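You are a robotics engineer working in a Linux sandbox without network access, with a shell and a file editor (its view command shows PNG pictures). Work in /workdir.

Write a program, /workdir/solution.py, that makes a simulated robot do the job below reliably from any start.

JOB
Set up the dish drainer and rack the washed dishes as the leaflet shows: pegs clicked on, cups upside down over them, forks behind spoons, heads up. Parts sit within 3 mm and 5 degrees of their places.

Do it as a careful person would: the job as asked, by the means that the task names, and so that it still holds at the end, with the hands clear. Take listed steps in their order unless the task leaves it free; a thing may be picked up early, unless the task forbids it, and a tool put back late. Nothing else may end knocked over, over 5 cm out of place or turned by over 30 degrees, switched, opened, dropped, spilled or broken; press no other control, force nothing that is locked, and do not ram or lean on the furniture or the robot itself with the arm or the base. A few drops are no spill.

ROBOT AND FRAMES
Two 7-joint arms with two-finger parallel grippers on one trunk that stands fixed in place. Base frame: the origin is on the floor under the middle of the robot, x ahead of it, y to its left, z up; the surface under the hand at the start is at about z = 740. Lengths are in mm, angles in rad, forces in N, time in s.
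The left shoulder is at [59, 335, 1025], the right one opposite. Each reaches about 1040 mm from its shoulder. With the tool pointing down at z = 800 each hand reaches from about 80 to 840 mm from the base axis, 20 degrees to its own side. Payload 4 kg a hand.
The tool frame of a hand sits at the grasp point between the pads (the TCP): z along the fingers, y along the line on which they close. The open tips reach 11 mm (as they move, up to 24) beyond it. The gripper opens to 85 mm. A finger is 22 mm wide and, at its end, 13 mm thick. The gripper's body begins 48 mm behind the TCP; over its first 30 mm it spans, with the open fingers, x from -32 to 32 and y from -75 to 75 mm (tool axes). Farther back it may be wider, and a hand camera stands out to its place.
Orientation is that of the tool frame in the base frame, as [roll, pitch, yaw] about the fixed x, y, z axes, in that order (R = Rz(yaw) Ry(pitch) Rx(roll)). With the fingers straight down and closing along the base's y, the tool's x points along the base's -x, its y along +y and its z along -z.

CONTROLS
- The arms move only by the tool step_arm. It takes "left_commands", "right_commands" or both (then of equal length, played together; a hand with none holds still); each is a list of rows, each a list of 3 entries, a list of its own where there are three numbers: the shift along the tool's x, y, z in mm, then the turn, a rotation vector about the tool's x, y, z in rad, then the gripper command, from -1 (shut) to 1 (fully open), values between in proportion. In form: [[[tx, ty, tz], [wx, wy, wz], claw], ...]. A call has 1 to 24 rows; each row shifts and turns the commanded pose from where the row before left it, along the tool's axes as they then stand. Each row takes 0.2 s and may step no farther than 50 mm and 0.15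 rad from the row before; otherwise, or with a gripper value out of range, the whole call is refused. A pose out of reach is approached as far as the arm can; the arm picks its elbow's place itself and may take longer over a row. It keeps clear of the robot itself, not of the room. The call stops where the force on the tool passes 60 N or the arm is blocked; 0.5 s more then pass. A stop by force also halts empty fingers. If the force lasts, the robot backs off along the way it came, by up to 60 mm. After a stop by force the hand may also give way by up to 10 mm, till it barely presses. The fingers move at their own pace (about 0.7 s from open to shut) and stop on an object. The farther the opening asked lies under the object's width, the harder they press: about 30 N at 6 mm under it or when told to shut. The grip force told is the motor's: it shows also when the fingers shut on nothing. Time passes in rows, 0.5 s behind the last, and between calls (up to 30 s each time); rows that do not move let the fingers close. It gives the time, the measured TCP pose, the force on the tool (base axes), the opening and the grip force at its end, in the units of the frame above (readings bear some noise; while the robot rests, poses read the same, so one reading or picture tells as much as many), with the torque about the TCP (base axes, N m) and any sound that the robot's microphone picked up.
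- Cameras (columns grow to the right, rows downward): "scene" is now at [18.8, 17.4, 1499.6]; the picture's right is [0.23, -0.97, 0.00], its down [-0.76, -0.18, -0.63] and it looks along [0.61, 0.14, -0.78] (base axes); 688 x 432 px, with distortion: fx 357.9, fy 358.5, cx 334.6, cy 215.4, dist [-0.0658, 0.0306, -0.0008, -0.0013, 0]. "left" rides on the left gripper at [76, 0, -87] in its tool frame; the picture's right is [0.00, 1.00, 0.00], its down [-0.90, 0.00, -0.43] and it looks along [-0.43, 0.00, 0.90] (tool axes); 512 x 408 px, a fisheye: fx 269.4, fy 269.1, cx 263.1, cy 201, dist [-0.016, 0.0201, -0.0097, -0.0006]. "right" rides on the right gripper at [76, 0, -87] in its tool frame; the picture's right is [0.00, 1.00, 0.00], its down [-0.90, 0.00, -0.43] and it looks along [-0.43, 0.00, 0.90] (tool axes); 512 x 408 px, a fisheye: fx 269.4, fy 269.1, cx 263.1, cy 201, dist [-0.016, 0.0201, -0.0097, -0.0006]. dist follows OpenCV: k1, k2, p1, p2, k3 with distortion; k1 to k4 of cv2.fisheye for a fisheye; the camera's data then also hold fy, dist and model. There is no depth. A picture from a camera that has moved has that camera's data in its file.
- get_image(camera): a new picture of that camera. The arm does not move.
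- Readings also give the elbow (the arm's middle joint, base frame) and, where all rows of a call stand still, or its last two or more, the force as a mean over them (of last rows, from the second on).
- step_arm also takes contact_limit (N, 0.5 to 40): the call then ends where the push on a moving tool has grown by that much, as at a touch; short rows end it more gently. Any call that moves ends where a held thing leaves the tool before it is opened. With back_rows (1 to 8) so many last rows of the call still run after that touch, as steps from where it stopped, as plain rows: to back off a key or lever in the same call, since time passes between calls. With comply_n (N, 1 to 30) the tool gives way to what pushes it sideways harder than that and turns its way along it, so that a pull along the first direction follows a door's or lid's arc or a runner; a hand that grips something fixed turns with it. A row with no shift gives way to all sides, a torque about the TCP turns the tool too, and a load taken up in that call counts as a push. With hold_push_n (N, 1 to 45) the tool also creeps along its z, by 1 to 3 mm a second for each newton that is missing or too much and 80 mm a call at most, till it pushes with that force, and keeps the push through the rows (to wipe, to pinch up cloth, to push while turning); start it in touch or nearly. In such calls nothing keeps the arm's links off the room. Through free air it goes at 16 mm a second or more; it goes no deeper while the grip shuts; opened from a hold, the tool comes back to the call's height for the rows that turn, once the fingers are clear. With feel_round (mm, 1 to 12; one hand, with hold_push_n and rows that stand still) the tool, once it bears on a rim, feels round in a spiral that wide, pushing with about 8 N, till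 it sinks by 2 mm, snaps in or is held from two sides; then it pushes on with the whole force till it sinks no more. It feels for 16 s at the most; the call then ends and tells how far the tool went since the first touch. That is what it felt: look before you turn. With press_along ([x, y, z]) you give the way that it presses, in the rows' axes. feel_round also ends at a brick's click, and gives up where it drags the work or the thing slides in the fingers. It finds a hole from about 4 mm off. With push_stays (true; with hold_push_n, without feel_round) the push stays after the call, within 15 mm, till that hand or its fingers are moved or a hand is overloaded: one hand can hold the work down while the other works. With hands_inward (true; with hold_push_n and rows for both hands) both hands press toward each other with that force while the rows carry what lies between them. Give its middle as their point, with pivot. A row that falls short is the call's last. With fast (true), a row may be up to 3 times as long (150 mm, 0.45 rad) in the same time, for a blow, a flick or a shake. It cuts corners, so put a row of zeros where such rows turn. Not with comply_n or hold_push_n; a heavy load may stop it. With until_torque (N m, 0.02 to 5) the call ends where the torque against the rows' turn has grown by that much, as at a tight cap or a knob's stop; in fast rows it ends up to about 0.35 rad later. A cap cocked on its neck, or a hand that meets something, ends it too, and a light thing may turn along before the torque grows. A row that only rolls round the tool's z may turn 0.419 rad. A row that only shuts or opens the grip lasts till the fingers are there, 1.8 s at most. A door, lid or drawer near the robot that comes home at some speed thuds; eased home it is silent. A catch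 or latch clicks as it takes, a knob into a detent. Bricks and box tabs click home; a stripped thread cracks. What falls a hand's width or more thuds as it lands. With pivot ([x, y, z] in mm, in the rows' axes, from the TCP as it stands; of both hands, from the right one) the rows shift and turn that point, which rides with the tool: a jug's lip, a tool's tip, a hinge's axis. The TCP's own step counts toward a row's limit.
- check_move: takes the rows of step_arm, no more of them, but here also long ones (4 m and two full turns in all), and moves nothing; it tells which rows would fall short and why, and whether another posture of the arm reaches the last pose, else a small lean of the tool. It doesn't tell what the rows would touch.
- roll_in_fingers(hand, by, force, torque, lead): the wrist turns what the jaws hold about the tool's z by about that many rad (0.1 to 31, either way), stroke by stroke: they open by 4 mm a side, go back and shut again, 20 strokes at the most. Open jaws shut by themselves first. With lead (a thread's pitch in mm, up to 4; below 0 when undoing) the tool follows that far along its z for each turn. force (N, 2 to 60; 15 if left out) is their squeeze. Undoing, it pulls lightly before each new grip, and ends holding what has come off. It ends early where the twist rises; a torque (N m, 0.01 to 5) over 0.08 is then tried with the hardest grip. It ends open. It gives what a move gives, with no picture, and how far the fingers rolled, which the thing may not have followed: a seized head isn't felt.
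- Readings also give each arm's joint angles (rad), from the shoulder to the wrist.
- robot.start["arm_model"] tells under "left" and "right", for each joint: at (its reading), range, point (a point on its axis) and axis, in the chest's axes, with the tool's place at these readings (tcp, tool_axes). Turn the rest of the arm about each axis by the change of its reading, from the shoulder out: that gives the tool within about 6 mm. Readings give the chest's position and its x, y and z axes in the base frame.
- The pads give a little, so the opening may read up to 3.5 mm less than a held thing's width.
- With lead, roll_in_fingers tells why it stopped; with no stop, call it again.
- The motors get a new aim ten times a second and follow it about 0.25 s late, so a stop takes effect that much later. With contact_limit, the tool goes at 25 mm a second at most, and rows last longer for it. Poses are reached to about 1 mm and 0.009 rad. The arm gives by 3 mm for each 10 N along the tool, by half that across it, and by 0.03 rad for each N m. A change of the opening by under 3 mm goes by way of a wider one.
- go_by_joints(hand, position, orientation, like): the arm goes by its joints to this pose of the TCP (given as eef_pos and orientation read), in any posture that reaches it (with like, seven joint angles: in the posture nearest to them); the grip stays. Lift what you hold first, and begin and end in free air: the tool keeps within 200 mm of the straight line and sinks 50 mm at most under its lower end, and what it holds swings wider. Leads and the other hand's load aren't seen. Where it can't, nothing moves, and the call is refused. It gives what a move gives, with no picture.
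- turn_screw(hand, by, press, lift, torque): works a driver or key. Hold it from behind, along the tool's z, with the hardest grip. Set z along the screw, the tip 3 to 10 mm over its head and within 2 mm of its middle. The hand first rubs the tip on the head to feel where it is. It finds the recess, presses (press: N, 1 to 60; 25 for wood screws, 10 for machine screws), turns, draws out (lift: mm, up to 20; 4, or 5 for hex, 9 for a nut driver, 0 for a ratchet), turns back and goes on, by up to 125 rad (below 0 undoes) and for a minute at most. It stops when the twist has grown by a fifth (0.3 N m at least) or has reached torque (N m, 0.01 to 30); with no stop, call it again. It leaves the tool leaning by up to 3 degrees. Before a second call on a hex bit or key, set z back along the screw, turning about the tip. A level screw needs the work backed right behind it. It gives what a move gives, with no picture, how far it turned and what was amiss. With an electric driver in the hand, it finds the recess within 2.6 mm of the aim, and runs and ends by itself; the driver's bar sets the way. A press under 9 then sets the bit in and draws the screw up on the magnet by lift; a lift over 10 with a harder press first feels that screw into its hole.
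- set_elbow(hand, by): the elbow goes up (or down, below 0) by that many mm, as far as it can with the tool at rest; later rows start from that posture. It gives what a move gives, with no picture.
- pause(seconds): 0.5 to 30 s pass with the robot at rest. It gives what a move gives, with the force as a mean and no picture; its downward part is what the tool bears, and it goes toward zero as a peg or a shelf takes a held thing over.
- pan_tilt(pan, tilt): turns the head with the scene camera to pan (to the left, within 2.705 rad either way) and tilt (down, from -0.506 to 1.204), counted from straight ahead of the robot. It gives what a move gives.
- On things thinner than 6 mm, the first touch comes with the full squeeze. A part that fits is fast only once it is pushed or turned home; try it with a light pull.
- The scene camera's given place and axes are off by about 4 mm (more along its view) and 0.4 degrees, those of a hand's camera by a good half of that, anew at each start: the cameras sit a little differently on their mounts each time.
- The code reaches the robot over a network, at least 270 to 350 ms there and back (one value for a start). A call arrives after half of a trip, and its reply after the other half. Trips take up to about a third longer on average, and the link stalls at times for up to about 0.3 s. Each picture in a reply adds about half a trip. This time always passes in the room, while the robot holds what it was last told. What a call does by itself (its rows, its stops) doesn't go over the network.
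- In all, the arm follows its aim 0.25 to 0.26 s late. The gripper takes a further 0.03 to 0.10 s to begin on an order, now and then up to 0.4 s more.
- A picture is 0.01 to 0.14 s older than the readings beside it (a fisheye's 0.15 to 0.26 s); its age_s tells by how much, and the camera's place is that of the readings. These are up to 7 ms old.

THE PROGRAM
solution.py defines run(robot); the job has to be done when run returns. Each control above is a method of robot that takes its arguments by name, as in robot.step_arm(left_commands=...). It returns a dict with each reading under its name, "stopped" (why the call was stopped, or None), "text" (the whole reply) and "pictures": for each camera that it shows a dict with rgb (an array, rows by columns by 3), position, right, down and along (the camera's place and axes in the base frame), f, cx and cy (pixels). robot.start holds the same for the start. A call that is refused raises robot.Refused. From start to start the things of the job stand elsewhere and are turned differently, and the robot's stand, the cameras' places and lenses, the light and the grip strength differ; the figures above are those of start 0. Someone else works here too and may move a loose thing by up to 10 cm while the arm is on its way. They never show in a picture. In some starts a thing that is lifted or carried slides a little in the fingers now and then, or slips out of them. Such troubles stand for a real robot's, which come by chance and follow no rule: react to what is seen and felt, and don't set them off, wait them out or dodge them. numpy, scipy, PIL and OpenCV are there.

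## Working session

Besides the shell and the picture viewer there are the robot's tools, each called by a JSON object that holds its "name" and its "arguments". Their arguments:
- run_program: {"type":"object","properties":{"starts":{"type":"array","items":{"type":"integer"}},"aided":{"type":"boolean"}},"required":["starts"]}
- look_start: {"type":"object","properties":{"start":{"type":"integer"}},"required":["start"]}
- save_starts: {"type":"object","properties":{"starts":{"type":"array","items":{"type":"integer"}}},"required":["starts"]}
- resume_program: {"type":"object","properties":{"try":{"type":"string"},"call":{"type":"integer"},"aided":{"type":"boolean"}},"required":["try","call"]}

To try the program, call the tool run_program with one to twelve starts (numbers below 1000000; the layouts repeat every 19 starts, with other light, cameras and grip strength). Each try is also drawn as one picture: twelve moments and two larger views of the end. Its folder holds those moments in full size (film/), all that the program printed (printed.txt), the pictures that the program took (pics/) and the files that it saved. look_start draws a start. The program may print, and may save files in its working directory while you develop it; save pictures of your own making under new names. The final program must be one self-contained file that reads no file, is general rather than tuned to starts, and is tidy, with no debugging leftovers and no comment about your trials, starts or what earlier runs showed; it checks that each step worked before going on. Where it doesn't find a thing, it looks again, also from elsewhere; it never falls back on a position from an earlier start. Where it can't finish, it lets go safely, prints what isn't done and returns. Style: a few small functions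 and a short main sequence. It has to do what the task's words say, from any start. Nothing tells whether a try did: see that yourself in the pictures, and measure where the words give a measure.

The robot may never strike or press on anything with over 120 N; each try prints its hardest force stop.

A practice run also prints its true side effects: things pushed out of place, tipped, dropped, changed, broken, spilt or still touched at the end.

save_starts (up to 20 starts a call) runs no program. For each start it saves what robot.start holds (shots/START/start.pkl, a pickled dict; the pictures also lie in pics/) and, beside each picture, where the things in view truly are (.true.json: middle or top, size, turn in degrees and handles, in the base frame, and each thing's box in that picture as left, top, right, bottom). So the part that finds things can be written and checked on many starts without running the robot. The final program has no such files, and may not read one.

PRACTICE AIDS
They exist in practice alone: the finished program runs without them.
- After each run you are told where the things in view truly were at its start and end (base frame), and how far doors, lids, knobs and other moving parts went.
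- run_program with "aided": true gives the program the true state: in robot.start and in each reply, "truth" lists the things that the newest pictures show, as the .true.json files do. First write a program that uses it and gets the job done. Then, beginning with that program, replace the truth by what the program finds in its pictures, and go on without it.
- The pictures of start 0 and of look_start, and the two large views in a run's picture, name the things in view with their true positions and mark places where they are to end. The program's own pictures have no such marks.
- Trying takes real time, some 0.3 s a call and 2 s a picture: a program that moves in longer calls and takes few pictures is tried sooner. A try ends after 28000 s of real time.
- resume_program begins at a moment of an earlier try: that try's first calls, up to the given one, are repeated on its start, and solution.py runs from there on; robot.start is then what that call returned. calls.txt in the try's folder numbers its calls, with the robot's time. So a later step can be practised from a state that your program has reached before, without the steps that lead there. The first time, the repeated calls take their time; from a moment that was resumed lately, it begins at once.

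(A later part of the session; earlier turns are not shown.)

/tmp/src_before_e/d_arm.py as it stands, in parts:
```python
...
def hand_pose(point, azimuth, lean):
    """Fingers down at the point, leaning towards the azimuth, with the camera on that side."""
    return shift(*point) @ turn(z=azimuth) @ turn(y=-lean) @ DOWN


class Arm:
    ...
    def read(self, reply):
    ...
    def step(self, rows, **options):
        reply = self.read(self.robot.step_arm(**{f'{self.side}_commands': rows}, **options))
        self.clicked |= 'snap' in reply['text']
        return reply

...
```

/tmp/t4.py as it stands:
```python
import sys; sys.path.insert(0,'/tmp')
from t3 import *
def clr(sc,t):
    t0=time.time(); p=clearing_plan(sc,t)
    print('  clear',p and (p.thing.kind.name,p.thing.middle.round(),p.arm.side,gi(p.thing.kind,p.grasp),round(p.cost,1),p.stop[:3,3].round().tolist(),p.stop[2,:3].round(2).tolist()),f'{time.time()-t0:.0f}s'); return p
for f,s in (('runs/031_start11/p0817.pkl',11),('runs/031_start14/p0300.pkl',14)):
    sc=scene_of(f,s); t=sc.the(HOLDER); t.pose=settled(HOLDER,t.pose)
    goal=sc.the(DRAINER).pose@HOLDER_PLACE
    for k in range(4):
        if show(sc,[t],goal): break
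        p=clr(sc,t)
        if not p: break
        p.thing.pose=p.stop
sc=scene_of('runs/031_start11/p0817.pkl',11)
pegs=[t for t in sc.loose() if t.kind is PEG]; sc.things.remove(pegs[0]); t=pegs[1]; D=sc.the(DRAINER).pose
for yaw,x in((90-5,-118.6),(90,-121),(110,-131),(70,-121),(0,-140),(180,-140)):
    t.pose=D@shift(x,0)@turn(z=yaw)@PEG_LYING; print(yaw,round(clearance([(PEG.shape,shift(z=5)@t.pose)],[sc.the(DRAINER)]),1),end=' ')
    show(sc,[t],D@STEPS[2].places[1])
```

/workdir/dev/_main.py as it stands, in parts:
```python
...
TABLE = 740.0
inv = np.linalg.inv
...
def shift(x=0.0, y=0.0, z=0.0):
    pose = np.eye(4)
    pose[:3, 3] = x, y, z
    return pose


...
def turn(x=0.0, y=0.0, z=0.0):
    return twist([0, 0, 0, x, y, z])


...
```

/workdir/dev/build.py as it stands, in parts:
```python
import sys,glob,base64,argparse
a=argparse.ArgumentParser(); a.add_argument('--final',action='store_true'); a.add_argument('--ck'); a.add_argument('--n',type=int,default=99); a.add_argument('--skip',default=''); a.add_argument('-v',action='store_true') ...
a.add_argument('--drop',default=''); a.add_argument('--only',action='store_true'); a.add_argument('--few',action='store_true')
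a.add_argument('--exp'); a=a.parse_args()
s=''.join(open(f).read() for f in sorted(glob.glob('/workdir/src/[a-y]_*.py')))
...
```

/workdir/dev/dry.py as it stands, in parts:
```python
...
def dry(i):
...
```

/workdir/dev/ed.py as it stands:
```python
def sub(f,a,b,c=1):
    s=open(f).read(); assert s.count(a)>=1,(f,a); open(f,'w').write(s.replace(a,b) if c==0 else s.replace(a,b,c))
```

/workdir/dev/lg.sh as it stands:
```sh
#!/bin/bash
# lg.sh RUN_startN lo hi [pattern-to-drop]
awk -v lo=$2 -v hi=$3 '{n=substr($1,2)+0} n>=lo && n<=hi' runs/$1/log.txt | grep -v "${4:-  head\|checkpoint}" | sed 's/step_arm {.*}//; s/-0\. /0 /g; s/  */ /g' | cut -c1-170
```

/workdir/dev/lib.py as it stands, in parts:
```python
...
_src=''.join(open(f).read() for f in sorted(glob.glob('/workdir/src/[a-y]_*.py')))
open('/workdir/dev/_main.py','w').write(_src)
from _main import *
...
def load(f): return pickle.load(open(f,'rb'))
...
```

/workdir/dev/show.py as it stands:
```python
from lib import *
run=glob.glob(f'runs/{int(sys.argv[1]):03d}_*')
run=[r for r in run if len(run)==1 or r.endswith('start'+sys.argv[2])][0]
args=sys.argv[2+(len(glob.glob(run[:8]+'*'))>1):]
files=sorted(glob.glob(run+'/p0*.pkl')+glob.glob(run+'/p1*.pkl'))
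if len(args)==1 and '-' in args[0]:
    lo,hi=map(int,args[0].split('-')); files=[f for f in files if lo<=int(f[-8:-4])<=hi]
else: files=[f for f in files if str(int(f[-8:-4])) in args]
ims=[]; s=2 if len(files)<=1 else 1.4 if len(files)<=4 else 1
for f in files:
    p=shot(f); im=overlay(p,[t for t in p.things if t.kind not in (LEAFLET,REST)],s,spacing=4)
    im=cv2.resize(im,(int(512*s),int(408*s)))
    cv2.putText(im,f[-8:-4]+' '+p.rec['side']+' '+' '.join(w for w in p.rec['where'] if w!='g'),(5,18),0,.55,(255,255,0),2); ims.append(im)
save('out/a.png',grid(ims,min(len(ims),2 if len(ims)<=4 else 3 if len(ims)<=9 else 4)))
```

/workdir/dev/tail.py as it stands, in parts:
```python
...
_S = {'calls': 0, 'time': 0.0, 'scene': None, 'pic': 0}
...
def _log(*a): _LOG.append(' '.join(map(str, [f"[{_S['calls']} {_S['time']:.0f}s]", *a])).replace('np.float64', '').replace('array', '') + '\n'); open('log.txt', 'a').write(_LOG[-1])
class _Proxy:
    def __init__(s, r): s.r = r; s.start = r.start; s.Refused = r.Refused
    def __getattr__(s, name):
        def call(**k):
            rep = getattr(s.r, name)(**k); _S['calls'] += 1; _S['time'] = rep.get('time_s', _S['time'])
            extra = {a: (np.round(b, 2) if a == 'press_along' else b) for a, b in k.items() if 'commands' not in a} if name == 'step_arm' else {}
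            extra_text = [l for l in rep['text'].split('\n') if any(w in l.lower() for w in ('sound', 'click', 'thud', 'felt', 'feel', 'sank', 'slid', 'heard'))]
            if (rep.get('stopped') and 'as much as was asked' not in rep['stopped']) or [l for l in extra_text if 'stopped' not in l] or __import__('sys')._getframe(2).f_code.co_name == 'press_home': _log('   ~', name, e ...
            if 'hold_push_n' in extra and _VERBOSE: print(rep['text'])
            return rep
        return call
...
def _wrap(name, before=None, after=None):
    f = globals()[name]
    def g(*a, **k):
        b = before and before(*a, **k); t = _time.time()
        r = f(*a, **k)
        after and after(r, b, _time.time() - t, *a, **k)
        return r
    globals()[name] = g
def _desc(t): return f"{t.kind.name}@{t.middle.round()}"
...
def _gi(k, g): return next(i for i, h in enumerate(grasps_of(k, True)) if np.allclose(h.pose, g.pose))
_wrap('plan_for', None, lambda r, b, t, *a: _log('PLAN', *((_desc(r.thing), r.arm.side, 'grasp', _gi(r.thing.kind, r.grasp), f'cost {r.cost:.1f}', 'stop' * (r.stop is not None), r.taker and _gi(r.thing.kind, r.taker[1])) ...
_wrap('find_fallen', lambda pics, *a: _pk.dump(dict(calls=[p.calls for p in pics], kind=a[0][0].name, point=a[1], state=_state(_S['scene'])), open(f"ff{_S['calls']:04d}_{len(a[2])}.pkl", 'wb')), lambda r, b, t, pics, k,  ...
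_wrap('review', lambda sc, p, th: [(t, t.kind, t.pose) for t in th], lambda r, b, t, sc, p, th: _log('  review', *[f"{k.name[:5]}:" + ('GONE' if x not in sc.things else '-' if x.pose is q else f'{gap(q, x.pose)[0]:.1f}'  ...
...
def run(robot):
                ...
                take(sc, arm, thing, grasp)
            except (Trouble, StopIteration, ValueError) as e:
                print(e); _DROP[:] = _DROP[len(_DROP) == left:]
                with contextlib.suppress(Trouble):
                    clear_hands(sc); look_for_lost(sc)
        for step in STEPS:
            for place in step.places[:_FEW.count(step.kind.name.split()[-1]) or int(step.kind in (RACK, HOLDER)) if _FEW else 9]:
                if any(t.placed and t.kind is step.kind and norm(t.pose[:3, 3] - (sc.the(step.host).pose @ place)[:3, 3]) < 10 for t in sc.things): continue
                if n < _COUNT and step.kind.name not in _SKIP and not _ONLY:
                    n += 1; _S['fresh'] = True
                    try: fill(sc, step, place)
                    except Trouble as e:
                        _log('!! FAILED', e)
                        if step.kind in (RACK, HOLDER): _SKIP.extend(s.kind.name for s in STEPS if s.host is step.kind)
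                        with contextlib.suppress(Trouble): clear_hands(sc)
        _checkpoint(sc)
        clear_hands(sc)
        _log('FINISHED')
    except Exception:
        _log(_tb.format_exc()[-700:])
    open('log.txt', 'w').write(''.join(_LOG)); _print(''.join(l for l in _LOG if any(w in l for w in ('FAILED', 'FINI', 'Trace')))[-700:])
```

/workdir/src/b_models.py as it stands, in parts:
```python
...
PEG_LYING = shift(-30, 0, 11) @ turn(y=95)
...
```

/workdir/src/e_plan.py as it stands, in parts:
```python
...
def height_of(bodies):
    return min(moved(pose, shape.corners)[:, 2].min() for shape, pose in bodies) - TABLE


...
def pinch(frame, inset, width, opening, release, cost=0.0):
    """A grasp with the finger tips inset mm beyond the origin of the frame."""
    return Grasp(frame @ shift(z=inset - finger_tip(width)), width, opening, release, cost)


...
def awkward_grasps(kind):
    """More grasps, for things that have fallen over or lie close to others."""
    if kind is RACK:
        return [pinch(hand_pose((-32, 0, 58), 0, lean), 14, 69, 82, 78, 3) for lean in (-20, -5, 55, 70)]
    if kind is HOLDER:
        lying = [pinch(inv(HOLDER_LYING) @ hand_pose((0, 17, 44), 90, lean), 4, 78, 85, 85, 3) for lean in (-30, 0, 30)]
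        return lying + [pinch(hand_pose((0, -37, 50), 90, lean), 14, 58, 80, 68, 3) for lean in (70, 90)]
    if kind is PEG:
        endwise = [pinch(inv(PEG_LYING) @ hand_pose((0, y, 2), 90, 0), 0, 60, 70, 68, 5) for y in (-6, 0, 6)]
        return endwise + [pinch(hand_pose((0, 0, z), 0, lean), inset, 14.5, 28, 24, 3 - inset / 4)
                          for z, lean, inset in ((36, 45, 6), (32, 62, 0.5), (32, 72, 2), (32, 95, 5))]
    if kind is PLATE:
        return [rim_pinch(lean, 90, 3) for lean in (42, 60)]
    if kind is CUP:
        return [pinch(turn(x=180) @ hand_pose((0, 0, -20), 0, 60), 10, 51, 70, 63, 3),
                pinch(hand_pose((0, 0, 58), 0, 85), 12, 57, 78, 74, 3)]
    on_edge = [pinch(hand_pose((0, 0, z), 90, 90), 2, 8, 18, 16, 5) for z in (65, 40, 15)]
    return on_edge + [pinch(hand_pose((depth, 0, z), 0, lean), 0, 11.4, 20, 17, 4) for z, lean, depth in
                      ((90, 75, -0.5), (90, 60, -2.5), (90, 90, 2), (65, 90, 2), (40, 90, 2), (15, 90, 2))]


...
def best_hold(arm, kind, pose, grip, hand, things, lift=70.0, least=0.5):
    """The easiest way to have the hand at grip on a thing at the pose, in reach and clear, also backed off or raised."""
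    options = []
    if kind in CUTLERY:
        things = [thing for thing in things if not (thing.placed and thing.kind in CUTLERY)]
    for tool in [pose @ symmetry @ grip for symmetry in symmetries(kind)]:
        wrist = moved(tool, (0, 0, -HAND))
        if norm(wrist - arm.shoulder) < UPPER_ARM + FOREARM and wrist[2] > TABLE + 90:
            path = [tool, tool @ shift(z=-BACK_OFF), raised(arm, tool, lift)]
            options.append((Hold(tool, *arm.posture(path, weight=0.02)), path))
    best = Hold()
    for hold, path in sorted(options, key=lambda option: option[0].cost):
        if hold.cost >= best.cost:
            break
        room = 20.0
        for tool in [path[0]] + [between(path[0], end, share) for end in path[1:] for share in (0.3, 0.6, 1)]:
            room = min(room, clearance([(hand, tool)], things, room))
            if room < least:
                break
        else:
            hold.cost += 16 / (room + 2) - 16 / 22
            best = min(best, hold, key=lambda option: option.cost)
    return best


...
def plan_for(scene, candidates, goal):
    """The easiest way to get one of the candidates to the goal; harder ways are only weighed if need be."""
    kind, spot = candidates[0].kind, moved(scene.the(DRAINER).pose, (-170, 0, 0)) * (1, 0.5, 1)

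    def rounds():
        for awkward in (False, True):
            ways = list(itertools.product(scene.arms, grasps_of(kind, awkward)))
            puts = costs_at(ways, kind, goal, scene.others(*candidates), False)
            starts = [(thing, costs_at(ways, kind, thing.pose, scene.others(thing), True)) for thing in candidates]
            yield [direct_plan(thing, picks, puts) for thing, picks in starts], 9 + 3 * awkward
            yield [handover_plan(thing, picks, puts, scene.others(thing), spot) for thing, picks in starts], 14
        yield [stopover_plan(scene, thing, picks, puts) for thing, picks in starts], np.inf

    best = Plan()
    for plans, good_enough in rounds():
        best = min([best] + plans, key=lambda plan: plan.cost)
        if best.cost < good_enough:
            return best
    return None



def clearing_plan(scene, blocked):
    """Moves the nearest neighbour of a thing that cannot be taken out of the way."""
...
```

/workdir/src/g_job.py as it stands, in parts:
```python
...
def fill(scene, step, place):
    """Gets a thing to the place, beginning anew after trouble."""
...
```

```bash
cd /workdir; cat > /tmp/e3.py <<'E'
import sys; sys.path.insert(0,'/workdir/dev')
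from ed import sub
B,C,D,E,F,G=('src/b_models.py','src/c_vision.py','src/d_arm.py','src/e_plan.py','src/f_scene.py','src/g_job.py')
sub(E,"""        endwise = [pinch(inv(PEG_LYING) @ hand_pose((0, y, 2), 90, 0), 0, 60, 70, 68, 5) for y in (-6, 0, 6)]
        return endwise + [pinch(hand_pose((0, 0, z), 0, lean), inset, 14.5, 28, 24, 3 - inset / 4)
                          for z, lean, inset in ((36, 45, 6), (32, 62, 0.5), (32, 72, 2), (32, 95, 5))]
""","""        low = [pinch(hand_pose((0, 0, z), 0, lean), inset, 14.5, 28, 24, 3 - inset / 4)
               for z, lean, inset in ((36, 45, 6), (32, 62, 0.5), (32, 72, 2), (32, 95, 5))]
        tight = [pinch(hand_pose((0, 0, z), 0, 95), 5, 14, opening, 22, 5) for z, opening in ((48, 20), (22, 23))]
        return low + tight + [pinch(inv(PEG_LYING) @ hand_pose((0, y, 2), azimuth, 0), 0, 60, 70, 68, 5)
                              for y in (-6, 6) for azimuth in (84, 96)]
""")
s=open(E).read().replace("    return None\n\n\n\ndef clearing_plan","    return None\n\n\ndef clearing_plan").rstrip('\n')+'\n\n\n'
open(E,'w').write(s)
s=open(F).read(); open(F,'w').write(s.lstrip('\n'))
T='dev/tail.py'
sub(T,"""            rep = getattr(s.r, name)(**k);""","""            if _S['time'] > _S.get('until', 1e9): _S['until'] = 1e9; raise _Cap()
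            rep = getattr(s.r, name)(**k);""")
sub(T,"class _Proxy:","class _Cap(Exception): pass\nclass _Proxy:")
sub(T,"""                if n < _COUNT and step.kind.name not in _SKIP and not _ONLY:
                    n += 1; _S['fresh'] = True
                    try: fill(sc, step, place)
                    except Trouble as e:
                        _log('!! FAILED', e)
""","""                if n < _COUNT and step.kind.name not in _SKIP and not _ONLY and _S['time'] < _CAPS[1]:
                    n += 1; _S['fresh'] = True; _S['until'] = _S['time'] + _CAPS[0]
                    try: fill(sc, step, place); _S['until'] = 1e9
                    except (Trouble, _Cap) as e:
                        _log('!! FAILED', repr(e)); _S['until'] = 1e9
""")
sub(T,"_wrap('find_fallen'","""_wrap('clearing_plan', None, lambda r, b, t, *a: _log('CLEARING', r and (_desc(r.thing), r.arm.side, _gi(r.thing.kind, r.grasp), r.stop[:3, 3]), f'{t:.0f}s'))
_wrap('review_cutlery', lambda sc, p, th: [(t, t.kind) for t in th], lambda r, b, t, sc, p, th: b and _log('  multi', *[k.name + ':' + ('GONE' if x not in sc.things else 'ok' + '!' * (x.kind is not k)) for x, k in b]))
_wrap('find_fallen'""")
sub('dev/build.py',"a.add_argument('--exp')","a.add_argument('--caps',default='700,2700'); a.add_argument('--exp')")
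sub('dev/build.py',"\\n_ONLY=","\\n_CAPS=({a.caps})\\n_ONLY=")
E
python /tmp/e3.py; python /tmp/t4.py; cat dev/dry.py
```

```text
cutlery holder [ 759. -274.  769.] -22 -> None 3s
  clear ('cup', array([ 710., -227.,  776.]), 'right', 13, np.float64(22.6), [483.0, -10.0, 762.0], [-1.0, 0.0, 0.09]) 3s
cutlery holder [ 759. -274.  769.] -22 -> ('right', 10, np.float64(11.4), ([495.0, 21.0, 940.0], [0.0, -1.0, 0.0], 0)) 3s
cutlery holder [ 808. -338.  769.] 32 -> None 2s
  clear ('cup', array([ 738., -366.,  776.]), 'right', 1, np.float64(3.8), [530.0, -40.0, 812.0], [0.0, 0.0, -1.0]) 6s
cutlery holder [ 808. -338.  769.] 32 -> ('right', 9, np.float64(9.5), ([510.0, 41.0, 1060.0], [0.0, -1.0, 0.0], 0)) 3s
85 0.3 peg [545.  34. 748.] 76 -> ('right', 12, np.float64(22.6), ([473.0, 43.0, 751.0], [-1.0, 0.0, -0.09], -45)) 40s
90 -0.0 peg [543.  34. 748.] 81 -> ('left', 12, np.float64(23.8), ([473.0, 43.0, 751.0], [-1.0, 0.0, -0.09], -45)) 39s
110 0.4 peg [533.  36. 748.] 101 -> ('left', 11, np.float64(22.4), ([473.0, 43.0, 751.0], [-1.0, 0.0, -0.09], -45)) 41s
70 -1.5 peg [543.  34. 748.] 61 -> None 20s
0 -0.0 peg [524.  38. 748.] -9 -> ('right', 5, np.float64(8.1), False) 22s
180 -1.0 peg [525.  38. 748.] 171 -> ('right', 5, np.float64(7.9), False) 24s
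"""Kinematic dry run: python dev/dry.py 0 1 2 ..."""
from lib import *
import _main as M, traceback, os
V=os.environ.get('V')
def layout(i):
    f=f'out/layout{i}.pkl'
    if os.path.exists(f): return [Thing(KINDS[n],p,pl) for n,p,pl in load(f)]
    T=[]; st=load(f'shots/{i}/start.pkl'); cut=[]
    for t in truth(i):
        x,y,z=t['centre']; n=t['name']; b=shift(x,y,TABLE)
        if n=='dish drainer': T.insert(0,Thing(DRAINER,b@turn(z=(t['yaw']+180)%180-90),True))
        elif n=='plate rack': T.append(Thing(RACK,b@turn(z=t['yaw']+90)))
        elif n=='cutlery holder': T.append(Thing(HOLDER,b@turn(z=t['yaw']+90)))
        elif n=='small plate': T.append(Thing(PLATE,b))
        elif n=='juice cup': T.append(Thing(CUP,b@CUP.stances[t['tilt']>90][0]))
        elif n in('fork','spoon'): cut.append(Thing(KINDS[n],b@turn(z=t['yaw']-90)@ON_REST))
    cut.sort(key=lambda t:-t.middle[1])
    if len(cut)==5: cut.append(Thing(SPOON,shift(*cut[4].middle-cut[3].middle)@cut[4].pose))
    T+=cut; p=Picture(st['pictures']['scene'],camera_pose(st['pictures']['scene']))
    T.append(Thing(LEAFLET,find_leaflet(p,T[0]).pose,True))
    find_things(p,[[PEG]],T)
    pickle.dump([(t.kind.name,t.pose,t.placed) for t in T],open(f,'wb')); return T
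class Sim:
    class Refused(Exception): pass
    def __init__(s,i):
        s.start=load(f'shots/{i}/start.pkl'); s.r={k:v for k,v in s.start.items() if k!='pictures'}; s.r.update(stopped=None,text='snap'); s.t=0; s.low=99; s.cross=0
    def set(s,a,pose,j):
        s.r[a.side+'_eef_pos']=pose[:3,3]; s.r[a.side+'_orientation']=Rotation.from_matrix(pose[:3,:3]).as_euler('xyz'); s.r[a.side+'_joint angles']=j
    def step_arm(s,**k):
        a=s.sc.arms['right_commands' in k]; pose=a.pose; j=a.joints
        for t,w,c in k[a.side+'_commands']:
            s.t+=.2
            if any(t) or any(w):
                new=pose@twist([*t,*np.degrees(w)]); J,_=a.postures(new)
                ok=((J>JOINT_LOW-[1,0,1,0,1,0,1])&(J<JOINT_HIGH+[1,0,1,0,1,0,1])).all(1)
                d=np.where(ok,np.abs((J-j+np.pi)%(2*np.pi)-np.pi).sum(1),99)
                if d.min()>2.5: print('   fell short',a.side,new[:3,3],d.min(),j); break
                pose,j=new,J[d.argmin()]
        s.set(a,pose,j); s.r[a.side+'_opening']=(c+1)*42.5 if c>-1 else s.width; s.t+=1; return dict(s.r)
    def go_by_joints(s,hand,position,orientation,like):
        a=s.sc.arms[hand=='right']; pose=shift(*position); pose[:3,:3]=Rotation.from_euler('xyz',orientation).as_matrix()
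        s.t+=np.abs(np.array(like)-a.joints).max()/.3+1; s.cross+=like[5]*a.joints[5]<0; s.set(a,pose,np.array(like)); return dict(s.r)
def patch():
    M.Arm.look=lambda s:None
    M.follow_stud=M.inspect=M.drainer_has_moved=M.Scene.head_picture=lambda *a,**k:None
    M.follow_drainer=lambda *a:True
    M.recover=lambda sc:setattr(sc.handled,'pose',STOP[0])
    def cl(sc,arm,p):
        if arm.load.kind is PLATE and not getattr(arm.load,'tilted',0):
            side=np.sign(arm.held[1,2]); f=shift(z=18); arm.held=f@turn(x=11*side)@inv(f)@arm.held; arm.load.tilted=1; arm.load.pose=arm.pose@arm.held
    M.check_load=cl
    def cp(sc,a,t,st,pl): t.pose=sc.the(st.host).pose@pl; return 0
    M.check_place=cp
    co=M.close_on
    def c2(arm,t,g,tg): arm.robot.width=g.width; t.tilted=0; co(arm,t,g,tg)
    M.close_on=c2
    def st(arm,ab,t,step,n): arm.go(t); return True
    M.seat=st
    pf=M.plan_for
    def p2(*a):
        r=pf(*a)
        if not r: return r
        STOP[0]=r.stop; LOG.append(f"{r.thing.kind.name[-4:]}:{r.arm.side[0]}{gi(r.thing.kind,r.grasp)}{'>%d'%gi(r.thing.kind,r.taker[1]) if r.taker else '+' if r.stop is not None else ''}={r.cost:.0f}"); return r
    M.plan_for=p2
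LOG=[]; STOP=[None]
def gi(k,g): return next(i for i,h in enumerate(grasps_of(k,True)) if np.allclose(h.pose,g.pose))
def dry(i):
    sim=Sim(i); sc=sim.sc=Scene(sim); sc.things=layout(i); sc.things.append(cutlery_rest(sc.things)); sc.spots=table_spots(sc.things); t0=time.time(); LOG.clear(); fails=[]
    park(sc,*sc.arms)
    for step in STEPS:
        for place in step.places:
            loose=[t for t in sc.loose() if t.kind is step.kind]
            if not loose: sc.things.append(Thing(step.kind,sc.the(step.host).pose@place,True)); continue
            if os.environ.get('K') and step.kind.name not in os.environ['K'].split(','): loose[0].pose,loose[0].placed=sc.the(step.host).pose@place,True; continue
            try:
                for _ in range(3):
                    M.deliver(sc,step,place)
                    if M.is_filled(sc,step,place,0): break
                else: raise Trouble('stopovers')
            except Trouble as e:
                fails.append(f"{step.kind.name}[{[p is place for p in step.places].index(True)}] {e} in {[f.name for f in traceback.extract_tb(e.__traceback__)[2:]]}")
                pickle.dump(dict(things=[(t.kind.name,t.pose,t.placed) for t in sc.things],arms=[(a.pose,a.joints,a.opening,a.load and sc.things.index(a.load),a.held) for a in sc.arms]),open(f'out/fail{i}_{len(fails)}.pkl','wb'))
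                t=next((a.load for a in sc.arms if a.load),loose[0])
                for a in sc.arms:
                    a.load=None; pose=hand_pose((200,560*a.outward,TABLE+340),45*a.outward,0); sim.set(a,pose,a.posture([pose],weight=0)[0]); a.read(sim.r)
                t.pose,t.placed=sc.the(step.host).pose@place,True
    print(f'== {i} tray {sc.things[0].middle[:2].round()} {heading(sc.things[0].pose):.0f} sim {sim.t:.0f}s cross {sim.cross} real {time.time()-t0:.0f}s', ' '.join(LOG) if V else '', *['\n     FAIL '+f for f in fails],flush=True)
if __name__=='__main__':
    patch()
    for i in sys.argv[1:]: dry(int(i))
```

```bash
cd /workdir; python - <<'E'
import sys; sys.path.insert(0,'/workdir/dev')
from ed import sub
sub('src/e_plan.py',"wrist[2] > TABLE + 90:","wrist[2] > TABLE + 90 and height_of([(hand, tool)]) > 0:")
sub('dev/dry.py',"""            side=np.sign(arm.held[1,2]); f=shift(z=18); arm.held=f@turn(x=11*side)@inv(f)@arm.held; arm.load.tilted=1; arm.load.pose=arm.pose@arm.held""","""            arm.load.tilted=1; arm.load.pose=arm.pose@arm.held""")
E
python /tmp/t4.py 2>&1 | tail -6 & V=1 python dev/dry.py 7; wait
```

```text
85 0.3 peg [545.  34. 748.] 76 -> ('right', 12, np.float64(22.6), ([473.0, 43.0, 751.0], [-1.0, 0.0, -0.09], -45)) 28s
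90 -0.0 peg [543.  34. 748.] 81 -> ('left', 12, np.float64(23.8), ([473.0, 43.0, 751.0], [-1.0, 0.0, -0.09], -45)) 28s
110 0.4 peg [533.  36. 748.] 101 -> ('left', 11, np.float64(22.4), ([473.0, 43.0, 751.0], [-1.0, 0.0, -0.09], -45)) 29s
70 -1.5 peg [543.  34. 748.] 61 -> None 18s
0 -0.0 peg [524.  38. 748.] -9 -> ('right', 5, np.float64(8.1), False) 18s
180 -1.0 peg [525.  38. 748.] 171 -> ('right', 5, np.float64(7.9), False) 16s
== 7 tray [491.  30.] -2 sim 979s cross 0 real 167s rack:l0=1 lder:r2=0 peg:l0=1 peg:l0=1 peg:r0=1 peg:r1=2 late:r1=3 late:l1=4 late:l1=4 late:l1=4 fork:r2=8 fork:r2=8 fork:r2=8 poon:r2=9 poon:r2=9 poon:r2=9 cup:r1=1 cup:r1=1 cup:r5>1=7 cup:r5>1=7
```

```bash
cd /workdir; python dev/build.py --drop "holder peg peg fork fork spoon" --few --caps 750,2400
```

```text
(no output)
```

{"name": "run_program", "arguments": {"starts": [20,21,25,26]}}

```text
start 20: the program ran to its end; ended at 1530 s after 589 calls; force stops 0; side effects: none; picture: runs/032_start20/film.png
truly, at the start (base frame, mm): dish drainer middle [594.0, 81.0, 752.0], turned -89.0 degrees; plate rack middle [360.0, 201.0, 778.0], turned -87.0 degrees; small plate middle [408.0, 380.0, 752.0], turned -170.0 degrees; small plate middle [382.0, 575.0, 752.0], turned 15.0 degrees; small plate middle [576.0, 341.0, 752.0], turned -87.0 degrees; small plate middle [616.0, 519.0, 752.0], turned 82.0 degrees; juice cup middle [541.0, -147.0, 776.0], turned -150.0 degrees; juice cup middle [560.0, -245.0, 776.0], turned -106.0 degrees; juice cup middle [539.0, -358.0, 776.0], turned -91.0 degrees; juice cup middle [705.0, -335.0, 776.0], turned -58.0 degrees; cutlery holder middle [668.0, -186.0, 779.0], turned 87.0 degrees; fork middle [373.0, -168.0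, 758.0], turned 102.0 degrees; fork middle [399.0, -291.0, 758.0], turned 102.0 degrees; fork middle [407.0, -332.0, 758.0], turned 102.0 degrees; spoon middle [382.0, -209.0, 758.0], turned 102.0 degrees; spoon middle [390.0, -250.0, 758.0], turned 102.0 degrees
truly, at the end (base frame, mm): dish drainer middle [594.0, 81.0, 752.0], turned -89.0 degrees; plate rack middle [641.0, 156.0, 786.0], turned 91.0 degrees; small plate middle [408.0, 380.0, 752.0], turned -170.0 degrees; small plate middle [382.0, 575.0, 752.0], turned 15.0 degrees; small plate middle [576.0, 341.0, 752.0], turned -87.0 degrees; small plate middle [616.0, 519.0, 752.0], turned 82.0 degrees; juice cup middle [541.0, -147.0, 776.0], turned -150.0 degrees; juice cup middle [558.0, -246.0, 776.0], turned -106.0 degrees; juice cup middle [539.0, -358.0, 776.0], turned -91.0 degrees; juice cup middle [705.0, -335.0, 776.0], turned -58.0 degrees; cutlery holder middle [644.0, -3.0, 787.0], turned -89.0 degrees; fork middle [655.0, 31.0, 829.0], turned 90.0 degrees; fork middle [429.0, -214.0, 753.0], turned 110.0 degrees; fork middle [666.0, -2.0, 829.0], turned 91.0 degrees; spoon middle [383.0, -208.0, 758.0], turned 124.0 degrees; spoon middle [391.0, -247.0, 760.0], turned -154.0 degrees
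[587 1530s] FINISHED

start 21: the program ran to its end; ended at 574 s after 268 calls; force stops 0; side effects: dr holder is still touched; picture: runs/032_start21/film.png
truly, at the start (base frame, mm): dish drainer middle [536.0, 111.0, 752.0], turned -95.0 degrees; plate rack middle [336.0, 222.0, 778.0], turned -97.0 degrees; small plate middle [386.0, 446.0, 752.0], turned 175.0 degrees; small plate middle [427.0, 624.0, 752.0], turned 71.0 degrees; small plate middle [589.0, 395.0, 752.0], turned -34.0 degrees; small plate middle [714.0, 592.0, 752.0], turned -120.0 degrees; juice cup middle [499.0, -127.0, 776.0], turned -90.0 degrees; juice cup middle [492.0, -225.0, 776.0], turned -86.0 degrees; juice cup middle [491.0, -326.0, 776.0], turned -96.0 degrees; juice cup middle [598.0, -302.0, 776.0], turned -86.0 degrees; cutlery holder middle [632.0, -132.0, 779.0], turned 7.0 degrees; fork middle [362.0, -125.0, 758.0], turned 82.0 degrees; fork middle [344.0, -250.0, 758.0], turned 82.0 degrees; fork middle [338.0, -291.0, 758.0], turned 82.0 degrees; spoon middle [356.0, -167.0, 758.0], turned 82.0 degrees; spoon middle [350.0, -208.0, 758.0], turned 82.0 degrees
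truly, at the end (base frame, mm): 
s place')
[250 563s] !! FAILED Trouble('a peg could not be put in its place')
[258 574s] Traceback (most recent call last):
  File "solution.py", line 2016, in run
    clear_hands(sc)
    ~~~~~~~~~~~^^^^
  File "solution.py", line 1937, in g
    r = f(*a, **k)
  File "solution.py", line 1828, in clear_hands
    park(scene, arm)
    ~~~~^^^^^^^^^^^^
  File "solution.py", line 1351, in park
    travel(arm, pose, scene.things)
    ~~~~~~^^^^^^^^^^^^^^^^^^^^^^^^^
  File "solution.py", line 1061, in travel
    arm.go(rise, within=6)
    ~~~~~~^^^^^^^^^^^^^^^^
  File "solution.py", line 947, in go
    raise Trouble(f'the {self.side} hand fell short')
<run_path>.Trouble: the right hand fell short

start 25: the program ran to its end; ended at 1830 s after 572 calls; force stops 0; side effects: none; picture: runs/032_start25/film.png
truly, at the start (base frame, mm): dish drainer middle [682.0, -32.0, 752.0], turned -87.0 degrees; plate rack middle [484.0, 105.0, 778.0], turned -91.0 degrees; small plate middle [493.0, 267.0, 752.0], turned -98.0 degrees; small plate middle [518.0, 468.0, 752.0], turned 88.0 degrees; small plate middle [656.0, 227.0, 752.0], turned -96.0 degrees; small plate middle [753.0, 452.0, 752.0], turned -163.0 degrees; juice cup middle [681.0, -264.0, 776.0], turned -83.0 degrees; juice cup middle [650.0, -351.0, 776.0], turned -89.0 degrees; juice cup middle [641.0, -443.0, 776.0], turned -97.0 degrees; juice cup middle [720.0, -434.0, 776.0], turned -82.0 degrees; cutlery holder middle [815.0, -286.0, 779.0], turned 123.0 degrees; fork middle [506.0, -258.0, 758.0], turned 91.0 degrees; fork middle [507.0, -384.0, 758.0], turned 91.0 degrees; fork middle [508.0, -426.0, 758.0], turned 91.0 degrees; spoon middle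 [506.0, -300.0, 758.0], turned 91.0 degrees; spoon middle [507.0, -342.0, 758.0], turned 91.0 degrees
truly, at the end (base frame, mm): dish drainer middle [682.0, -32.0, 752.0], turned -87.0 degrees; plate rack middle [726.0, 44.0, 786.0], turned -87.0 degrees; small plate middle [493.0, 267.0, 752.0], turned -98.0 degrees; small plate middle [518.0, 468.0, 752.0], turned 88.0 degrees; small plate middle [656.0, 227.0, 752.0], turned -96.0 degrees; small plate middle [753.0, 452.0, 752.0], turned -163.0 degrees; juice cup middle [681.0, -264.0, 776.0], turned -83.0 degrees; juice cup middle [650.0, -351.0, 776.0], turned -89.0 degrees; juice cup middle [641.0, -443.0, 776.0], turned -97.0 degrees; juice cup middle [720.0, -434.0, 776.0], turned -82.0 degrees; cutlery holder middle [734.0, -116.0, 787.0], turned -87.0 degrees; fork middle [749.0, -116.0, 829.0], turned 93.0 degrees; fork middle [507.0, -384.0, 758.0], turned 91.0 degrees; spoon middle [506.0, -300.0, 758.0], turned 91.0 degrees; spoon middle [507.0, -342.0, 758.0], turned 91.0 degrees; spoon middle [720.0, -83.0, 830.0], turned 93.0 degrees
[569 1830s] FINISHED

start 26: the program ran to its end; ended at 1882 s after 656 calls; force stops 0; side effects: none; picture: runs/032_start26/film.png
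truly, at the start (base frame, mm): dish drainer middle [491.0, 30.0, 752.0], turned -92.0 degrees; plate rack middle [307.0, 118.0, 778.0], turned -91.0 degrees; small plate middle [321.0, 290.0, 752.0], turned -95.0 degrees; small plate middle [329.0, 464.0, 752.0], turned -97.0 degrees; small plate middle [521.0, 309.0, 752.0], turned -152.0 degrees; small plate middle [562.0, 527.0, 752.0], turned 13.0 degrees; juice cup middle [490.0, -196.0, 776.0], turned -80.0 degrees; juice cup middle [483.0, -302.0, 776.0], turned -100.0 degrees; juice cup middle [486.0, -427.0, 776.0], turned -91.0 degrees; juice cup middle [646.0, -324.0, 776.0], turned -97.0 degrees; cutlery holder middle [627.0, -216.0, 779.0], turned 59.0 degrees; fork middle [328.0, -246.0, 758.0], turned 93.0 degrees; fork middle [335.0, -371.0, 758.0], turned 93.0 degrees; fork middle [337.0, -413.0, 758.0], turned 93.0 degrees; spoon middle [330.0, -287.0, 758.0], turned 93.0 degrees; spoon middle [332.0, -329.0, 758.0], turned 93.0 degrees
truly, at the end (base frame, mm): dish drainer middle [491.0, 30.0, 752.0], turned -92.0 degrees; plate rack middle [542.0, 102.0, 786.0], turned 88.0 degrees; small plate middle [321.0, 290.0, 752.0], turned -95.0 degrees; small plate middle [329.0, 464.0, 752.0], turned -97.0 degrees; small plate middle [521.0, 309.0, 752.0], turned -152.0 degrees; small plate middle [562.0, 527.0, 752.0], turned 13.0 degrees; juice cup middle [649.0, -79.0, 776.0], turned -75.0 degrees; juice cup middle [483.0, -302.0, 776.0], turned -100.0 degrees; juice cup middle [486.0, -427.0, 776.0], turned -91.0 degrees; juice cup middle [646.0, -324.0, 776.0], turned -97.0 degrees; cutlery holder middle [537.0, -58.0, 787.0], turned -92.0 degrees; fork middle [550.0, -24.0, 829.0], turned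 88.0 degrees; fork middle [337.0, -359.0, 758.0], turned 108.0 degrees; fork middle [547.0, -58.0, 829.0], turned 89.0 degrees; spoon middle [521.0, -24.0, 830.0], turned 88.0 degrees; spoon middle [335.0, -333.0, 758.0], turned 106.0 degrees
[652 1881s] FINISHED
```

```bash
cd /workdir; for s in 20 21 25 26; do echo "== $s"; grep -E '!!|PLAN|FALLEN|DROP|CLEARING|multi|STOP|FINI' runs/032_start$s/log.txt | sed 's/ fit (.*//; s/  */ /g' | cut -c1-130; done
```

```text
== 20
[38 145s] PLAN plate rack@[360. 201. 778.] left grasp 0 cost 0.8 None 1s
[77 227s] PLAN cutlery holder@[ 668. -186. 779.] right grasp 2 cost 0.5 None 2s
[93 266s] DROP cutlery holder@[ 650. -139. 884.] tilt 28
[96 271s] !! Trying again: dropped on purpose.
[108 308s] FALLEN cutlery holder near [ 649. -139. 770.] -> ('cutlery holder@[ 632. -261. 793.]', 'up', [-0.0, 1.0, 0.0]) 13s
[110 326s] PLAN cutlery holder@[ 632. -261. 793.] right grasp 6 cost 3.6 None 1s
[140 389s] PLAN peg@[420. 56. 770.] left grasp 0 cost 0.7 None 8s
[156 432s] DROP peg@[440. 58. 869.] tilt 7
[159 437s] !! Trying again: dropped on purpose.
[171 472s] FALLEN peg near [440. 58. 770.] -> ('peg@[446. -10. 748.]', 'up', [-1.0, 0.0, -0.09]) 8s
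[171 472s] PLAN none 13s
[171 472s] PLAN peg@[339. 91. 770.] left grasp 0 cost 0.8 None 8s
[206 556s] PLAN none 16s
[206 556s] PLAN peg@[340. -46. 770.] left grasp 0 cost 1.2 None 9s
[224 610s] DROP peg@[385. -26. 869.] tilt 1
[227 615s] !! Trying again: dropped on purpose.
[239 654s] multi fork:ok
[239 654s] FALLEN peg near [385. -26. 770.] -> ('peg@[401. -70. 748.]', 'up', [-1.0, 0.0, -0.09]) 12s
[239 654s] PLAN peg@[401. -70. 748.] right grasp 4 cost 7.8 None 17s
[327 829s] !! Trying again: the peg does not go into its place.
[350 902s] FALLEN peg near [420. 59. 770.] -> ('peg@[420. 59. 770.]', 'up', [0.0, 0.0, 1.0]) 11s
[350 902s] PLAN peg@[420. 59. 770.] left grasp 0 cost 0.6 None 4s
[390 978s] PLAN fork@[ 374. -169. 758.] right grasp 2 cost 7.0 None 3s
[408 1025s] DROP fork@[ 407. -143. 839.] tilt 21
[411 1031s] !! Trying again: dropped on purpose.
[423 1071s] multi fork:ok spoon:ok spoon:ok
[423 1071s] FALLEN fork near [ 407. -143. 770.] -> ('fork@[ 413. -143. 751.]', 'up', [-0.99, 0.0, -0.15]) 21s
[423 1071s] PLAN fork@[ 413. -143. 751.] right grasp 5 cost 10.5 None 1s
[452 1154s] PLAN fork@[ 399. -290. 758.] right grasp 0 cost 6.9 None 1s
[469 1196s] DROP fork@[ 425. -240. 840.] tilt 4
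[472 1201s] !! Trying again: dropped on purpose.
[484 1238s] multi fork:ok spoon:ok
[484 1238s] FALLEN fork near [ 425. -240. 770.] -> ('spoon@[ 383. -208. 756.]', 'up', [-1.0, 0.0, -0.01]) 16s
[484 1238s] FALLEN fork near [ 425. -240. 770.] -> ('fork@[ 429. -214. 751.]', 'up', [-0.99, -0.0, -0.15]) 20s
[484 1238s] FALLEN fork near [ 425. -240. 770.] -> ('fork@[ 390. -248. 761.]', 'up', [-0.0, 1.0, 0.05]) 18s
[486 1271s] PLAN none 3s
[486 1271s] PLAN fork@[ 409. -332. 758.] right grasp 0 cost 6.9 None 1s
[514 1333s] PLAN none 4s
[514 1333s] PLAN spoon@[ 417. -373. 758.] right grasp 0 cost 7.1 None 1s
[531 1374s] DROP spoon@[ 425. -350. 846.] tilt 16
[534 1379s] !! Trying again: dropped on purpose.
[546 1416s] multi spoon:ok fork:ok fork:ok
[546 1416s] FALLEN fork near [ 425. -350. 770.] -> ('spoon@[ 421. -345. 756.]', 'up', [-1.0, -0.0, -0.02]) 24s
[548 1444s] PLAN spoon@[ 421. -345. 756.] right grasp 0 cost 6.3 None 1s
[587 1530s] FINISHED
== 21
[43 153s] PLAN plate rack@[335. 222. 778.] left grasp 0 cost 0.9 None 1s
[69 215s] PLAN cutlery holder@[ 632. -132. 779.] right grasp 2 cost 0.4 None 1s
[86 254s] DROP cutlery holder@[612. -85. 879.] tilt 6
[89 259s] !! Trying again: dropped on purpose.
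[101 297s] FALLEN cutlery holder near [612. -85. 770.] -> ('cutlery holder@[ 566. -187. 769.]', 'up', [-1.0, 0.0, 0.0]) 10s
[101 297s] PLAN cutlery holder@[ 566. -187. 769.] right grasp 9 cost 11.0 stop 3 5s
[136 383s] !! Trying again: the right hand fell short.
[140 389s] !! Trying again: the right hand fell short.
[144 394s] !! Trying again: the right hand fell short.
[148 400s] !! Trying again: the right hand fell short.
[152 405s] !! Trying again: the right hand fell short.
[156 411s] !! Trying again: the right hand fell short.
[160 416s] !! Trying again: the right hand fell short.
[164 422s] !! Trying again: the right hand fell short.
[164 422s] !! FAILED Trouble('a cutlery holder could not be put in its place')
[168 427s] PLAN peg@[351. -26. 770.] left grasp 0 cost 1.2 None 11s
[171 441s] !! Trying again: the right hand fell short.
[175 447s] !! Trying again: the right hand fell short.
[179 452s] !! Trying again: the right hand fell short.
[183 458s] !! Trying again: the right hand fell short.
[187 464s] !! Trying again: the right hand fell short.
[191 469s] !! Trying again: the right hand fell short.
[195 475s] !! Trying again: the right hand fell short.
[199 480s] !! Trying again: the right hand fell short.
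[203 486s] !! Trying again: the right hand fell short.
[207 491s] !! Trying again: the right hand fell short.
[207 491s] !! FAILED Trouble('a peg could not be put in its place')
[211 497s] PLAN peg@[351. -26. 770.] left grasp 0 cost 1.2 None 13s
[214 513s] !! Trying again: the right hand fell short.
[218 518s] !! Trying again: the right hand fell short.
[222 524s] !! Trying again: the right hand fell short.
[226 529s] !! Trying again: the right hand fell short.
[230 535s] !! Trying again: the right hand fell short.
[234 540s] !! Trying again: the right hand fell short.
[238 546s] !! Trying again: the right hand fell short.
[242 551s] !! Trying again: the right hand fell short.
[246 557s] !! Trying again: the right hand fell short.
[250 563s] !! Trying again: the right hand fell short.
[250 563s] !! FAILED Trouble('a peg could not be put in its place')
== 25
[36 137s] PLAN plate rack@[483. 105. 778.] left grasp 0 cost 0.6 None 1s
[63 194s] PLAN cutlery holder@[ 816. -286. 779.] right grasp 0 cost 1.6 None 1s
[80 233s] DROP cutlery holder@[ 806. -269. 878.] tilt 6
[83 238s] !! Trying again: dropped on purpose.
[95 280s] FALLEN cutlery holder near [ 806. -269. 770.] -> ('cutlery holder@[ 807. -253. 779.]', 'up', [0.0, 0.0, 1.0]) 12s
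[95 280s] PLAN cutlery holder@[ 807. -253. 779.] right grasp 0 cost 1.5 None 1s
[122 358s] PLAN peg@[410. 10. 770.] left grasp 0 cost 0.9 None 11s
[137 403s] DROP peg@[415. 9. 870.] tilt 18
[140 408s] !! Trying again: dropped on purpose.
[152 444s] FALLEN peg near [415. 9. 770.] -> ('peg@[682. 7. 786.]', 'up', [-0.54, 0.0, 0.84]) 12s
[152 444s] PLAN peg@[682. 7. 786.] left grasp 3 cost 5.8 None 19s
[157 484s] !! Trying again: things have changed round the peg.
[173 540s] FALLEN peg near [682. 7. 770.] -> None 11s
[190 627s] PLAN peg@[442. -30. 770.] left grasp 0 cost 1.0 None 9s
[228 709s] PLAN peg@[ 434. -155. 770.] right grasp 0 cost 0.6 None 6s
[243 751s] DROP peg@[ 503. -122. 871.] tilt 22
[246 756s] !! Trying again: dropped on purpose.
[258 794s] multi fork:ok
[258 794s] FALLEN peg near [ 503. -122. 770.] -> ('peg@[539. -89. 748.]', 'up', [-1.0, 0.0, -0.09]) 8s
[258 794s] FALLEN peg near [ 503. -122. 770.] -> None 9s
[280 899s] PLAN peg@[539. -89. 748.] right grasp 5 cost 7.4 None 15s
[316 991s] PLAN fork@[ 508. -426. 758.] right grasp 0 cost 6.3 None 2s
[331 1033s] DROP fork@[ 512. -412. 852.] tilt 16
[334 1038s] !! Trying again: dropped on purpose.
[346 1076s] multi spoon:ok fork:ok spoon:ok spoon:ok fork:ok
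[346 1076s] FALLEN fork near [ 513. -412. 770.] -> ('fork@[ 510. -424. 758.]', 'up', [-1.0, 0.0, 0.0]) 26s
[364 1170s] FALLEN peg near [340. 562. 770.] -> None 10s
[375 1230s] PLAN fork@[ 510. -424. 758.] right grasp 2 cost 7.1 None 1s
[409 1307s] PLAN fork@[ 505. -259. 758.] right grasp 0 cost 6.3 None 1s
[424 1346s] DROP fork@[ 512. -257. 848.] tilt 24
[427 1351s] !! Trying again: dropped on purpose.
[439 1387s] multi spoon:ok spoon:ok fork:ok
[439 1387s] FALLEN fork near [ 512. -257. 770.] -> ('fork@[ 515. -262. 758.]', 'up', [-1.0, 0.0, 0.0]) 17s
[451 1469s] PLAN fork@[ 515. -262. 758.] right grasp 0 cost 6.2 None 1s
[483 1543s] PLAN spoon@[ 508. -469. 758.] right grasp 0 cost 6.4 None 1s
[498 1580s] DROP spoon@[ 515. -443. 847.] tilt 23
[501 1584s] !! Trying again: dropped on purpose.
[513 1621s] multi spoon:ok spoon:ok fork:ok
[513 1621s] FALLEN fork near [ 515. -443. 770.] -> ('spoon@[ 517. -442. 758.]', 'up', [-1.0, 0.0, 0.0]) 20s
[533 1737s] PLAN spoon@[ 517. -442. 758.] right grasp 0 cost 5.6 None 1s
[569 1830s] FINISHED
== 26
[52 204s] FALLEN fork near [928. 372. 770.] -> None 11s
[68 276s] FALLEN fork near [ 772. -563. 770.] -> None 13s
[73 307s] PLAN plate rack@[307. 119. 778.] left grasp 0 cost 0.8 None 1s
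[102 375s] PLAN cutlery holder@[ 626. -215. 779.] right grasp 2 cost 0.2 None 2s
[119 416s] DROP cutlery holder@[ 596. -184. 883.] tilt 34
[122 421s] !! Trying again: dropped on purpose.
[135 460s] FALLEN cutlery holder near [ 596. -184. 770.] -> ('cutlery holder@[ 560. -203. 769.]', 'up', [-1.0, 0.0, 0.0]) 13s
[135 460s] PLAN none 4s
[135 460s] PLAN none 4s
[135 460s] CLEARING ('cup@[ 489. -197. 776.]', 'right', 4, ([650., -80., 740.])) 6s
[146 506s] STOP right at [ 490. -196.8 845.9] rel [ 0.1 0.2 -0.1 -0. -0. -0. ] F [-0.1 -0.8 0.3] open 0.2
[146 506s] !! Trying again: the right hand was stopped on its way.
[160 546s] multi fork:ok
[160 546s] FALLEN cup near [ 490. -197. 770.] -> ('cup@[ 489. -195. 776.]', 'up', [0.0, 0.0, 1.0]) 13s
[160 546s] PLAN none 3s
[160 546s] PLAN none 4s
[160 546s] CLEARING ('cup@[ 489. -195. 776.]', 'right', 4, ([650., -80., 740.])) 7s
[195 650s] FALLEN cup near [650. -79. 770.] -> None 8s
[197 662s] PLAN cutlery holder@[ 560. -202. 769.] left grasp 8 cost 7.7 None 1s
[224 728s] PLAN peg@[336. 6. 770.] left grasp 0 cost 1.1 None 8s
[239 762s] DROP peg@[346. 6. 871.] tilt 8
[242 767s] !! Trying again: dropped on purpose.
[254 802s] FALLEN peg near [346. 6. 770.] -> ('peg@[309. -41. 748.]', 'up', [-1.0, 0.0, -0.09]) 10s
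[256 816s] PLAN peg@[309. -41. 748.] left grasp 4 cost 9.2 None 16s
[294 902s] PLAN peg@[ 399. -192. 770.] right grasp 0 cost 1.1 None 4s
[309 944s] DROP peg@[ 426. -133. 872.] tilt 13
[312 949s] !! Trying again: dropped on purpose.
[324 987s] multi fork:ok
[324 987s] FALLEN peg near [ 426. -133. 770.] -> ('peg@[ 424. -197. 748.]', 'up', [-1.0, 0.0, -0.09]) 11s
[324 987s] PLAN peg@[ 424. -197. 748.] right grasp 5 cost 9.1 None 18s
[407 1160s] !! Trying again: the peg does not go into its place.
[429 1212s] FALLEN peg near [334. 6. 770.] -> ('peg@[340. -5. 770.]', 'up', [0.0, 0.0, 1.0]) 11s
[429 1212s] PLAN peg@[340. -5. 770.] left grasp 0 cost 1.3 None 7s
[465 1286s] PLAN fork@[ 335. -372. 758.] right grasp 2 cost 7.5 None 2s
[481 1328s] DROP fork@[ 338. -355. 851.] tilt 19
[484 1332s] !! Trying again: dropped on purpose.
[498 1377s] multi spoon:ok fork:ok spoon:ok fork:ok spoon:ok
[498 1377s] FALLEN fork near [ 338. -355. 770.] -> ('fork@[ 337. -359. 758.]', 'up', [-1.0, 0.0, 0.0]) 26s
[498 1377s] PLAN none 3s
[498 1377s] PLAN fork@[ 329. -246. 758.] right grasp 2 cost 7.5 None 2s
[528 1468s] PLAN none 3s
[528 1468s] PLAN fork@[ 338. -413. 758.] right grasp 2 cost 7.9 None 1s
[544 1516s] STOP right at [ 361.7 -413.1 865.2] rel [-26.8 51. -14. -23.3 -0.8 8.4] F [-0.4 -0.5 -0.8] open 0.0
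[544 1516s] DROP fork@[ 340. -414. 844.] tilt 25
[547 1520s] !! Trying again: dropped on purpose.
[559 1568s] multi spoon:ok spoon:ok spoon:ok fork:ok
[559 1568s] FALLEN fork near [ 340. -414. 770.] -> ('fork@[ 346. -414. 758.]', 'up', [-1.0, 0.0, 0.0]) 18s
[559 1568s] PLAN fork@[ 346. -414. 758.] right grasp 2 cost 7.1 None 1s
[589 1677s] PLAN spoon@[ 331. -290. 758.] right grasp 2 cost 7.7 None 1s
[604 1712s] DROP spoon@[ 354. -251. 852.] tilt 16
[607 1718s] !! Trying again: dropped on purpose.
[619 1782s] multi spoon:ok fork:ok
[619 1782s] FALLEN fork near [ 354. -251. 770.] -> ('spoon@[ 349. -254. 754.]', 'up', [-0.98, -0.0, -0.17]) 18s
[619 1782s] PLAN spoon@[ 349. -254. 754.] right grasp 2 cost 7.1 None 1s
[652 1881s] FINISHED
```

```bash
cd /workdir; dev/lg.sh 032_start21 100 142; sed -n 118,141p runs/032_start21/calls.txt | cut -c1-260; python dev/show.py 032 21 101-140
```

```text
[101 297s] review cup:0.5 cup:0.6
[101 297s] FALLEN cutlery holder near [612. -85. 770.] -> ('cutlery holder@[ 566. -187. 769.]', 'up', [-1.0, 0.0, 0.0]) 10s
[101 297s] survey 23 44s
[101 297s] PLAN cutlery holder@[ 566. -187. 769.] right grasp 9 cost 11.0 stop 3 5s
[105 319s] review cutle:0.5 cup:- cup:4.8 cup:1.0 cup:3.5
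[107 322s] review cutle:0.6 cup:- cup:0.3 cup:0.4 cup:0.7
[113 334s] closed 78.0 of 78 slide [-0.3 0. 0.2 0. -0.1 0. ] F [ 1.3 -0.2 -1. ]
[115 335s] load [ 0.1 0. 0 0. 0 0. ] match 0.87 view 0.88 open 78.0
[124 358s] load [ 0.8 0.1 -0.8 0 3.9 0. ] match 0.96 view 0.85 open 78.0
[131 377s] closed 58.1 of 58 slide [-0.5 0. 0 0. -0.5 0. ] F [-0.1 0. 0.2]
[136 383s] !! Trying again: the right hand fell short. fit ((0.96), (0.85))
[136 383s] CLEAR [('cutlery holder', 58.1, ([ 368.3, 129.5, 1062.8])), (None, 85.3, ([ 288.4, 102.7, 1004.8]))]
[140 389s] !! Trying again: the right hand fell short. fit ((0.96), (0.85))
[140 389s] CLEAR [('cutlery holder', 58.1, ([ 368.3, 129.5, 1062.8])), (None, 85.3, ([ 288.4, 102.7, 1004.8]))]
118 346.4 s go_by_joints
119 349.3 s go_by_joints
120 352.1 s step_arm
121 354.5 s step_arm
122 357.0 s step_arm
123 358.3 s step_arm
124 358.6 s get_image
125 361.2 s step_arm
126 368.1 s go_by_joints
127 369.6 s step_arm
128 370.9 s step_arm
129 373.3 s step_arm
130 374.6 s step_arm
131 376.6 s step_arm
132 377.9 s step_arm
133 379.7 s step_arm
134 380.8 s step_arm
135 381.9 s step_arm
136 382.9 s step_arm
137 384.4 s step_arm
138 386.4 s step_arm
139 387.5 s step_arm
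140 388.6 s step_arm
141 390.1 s step_arm
```

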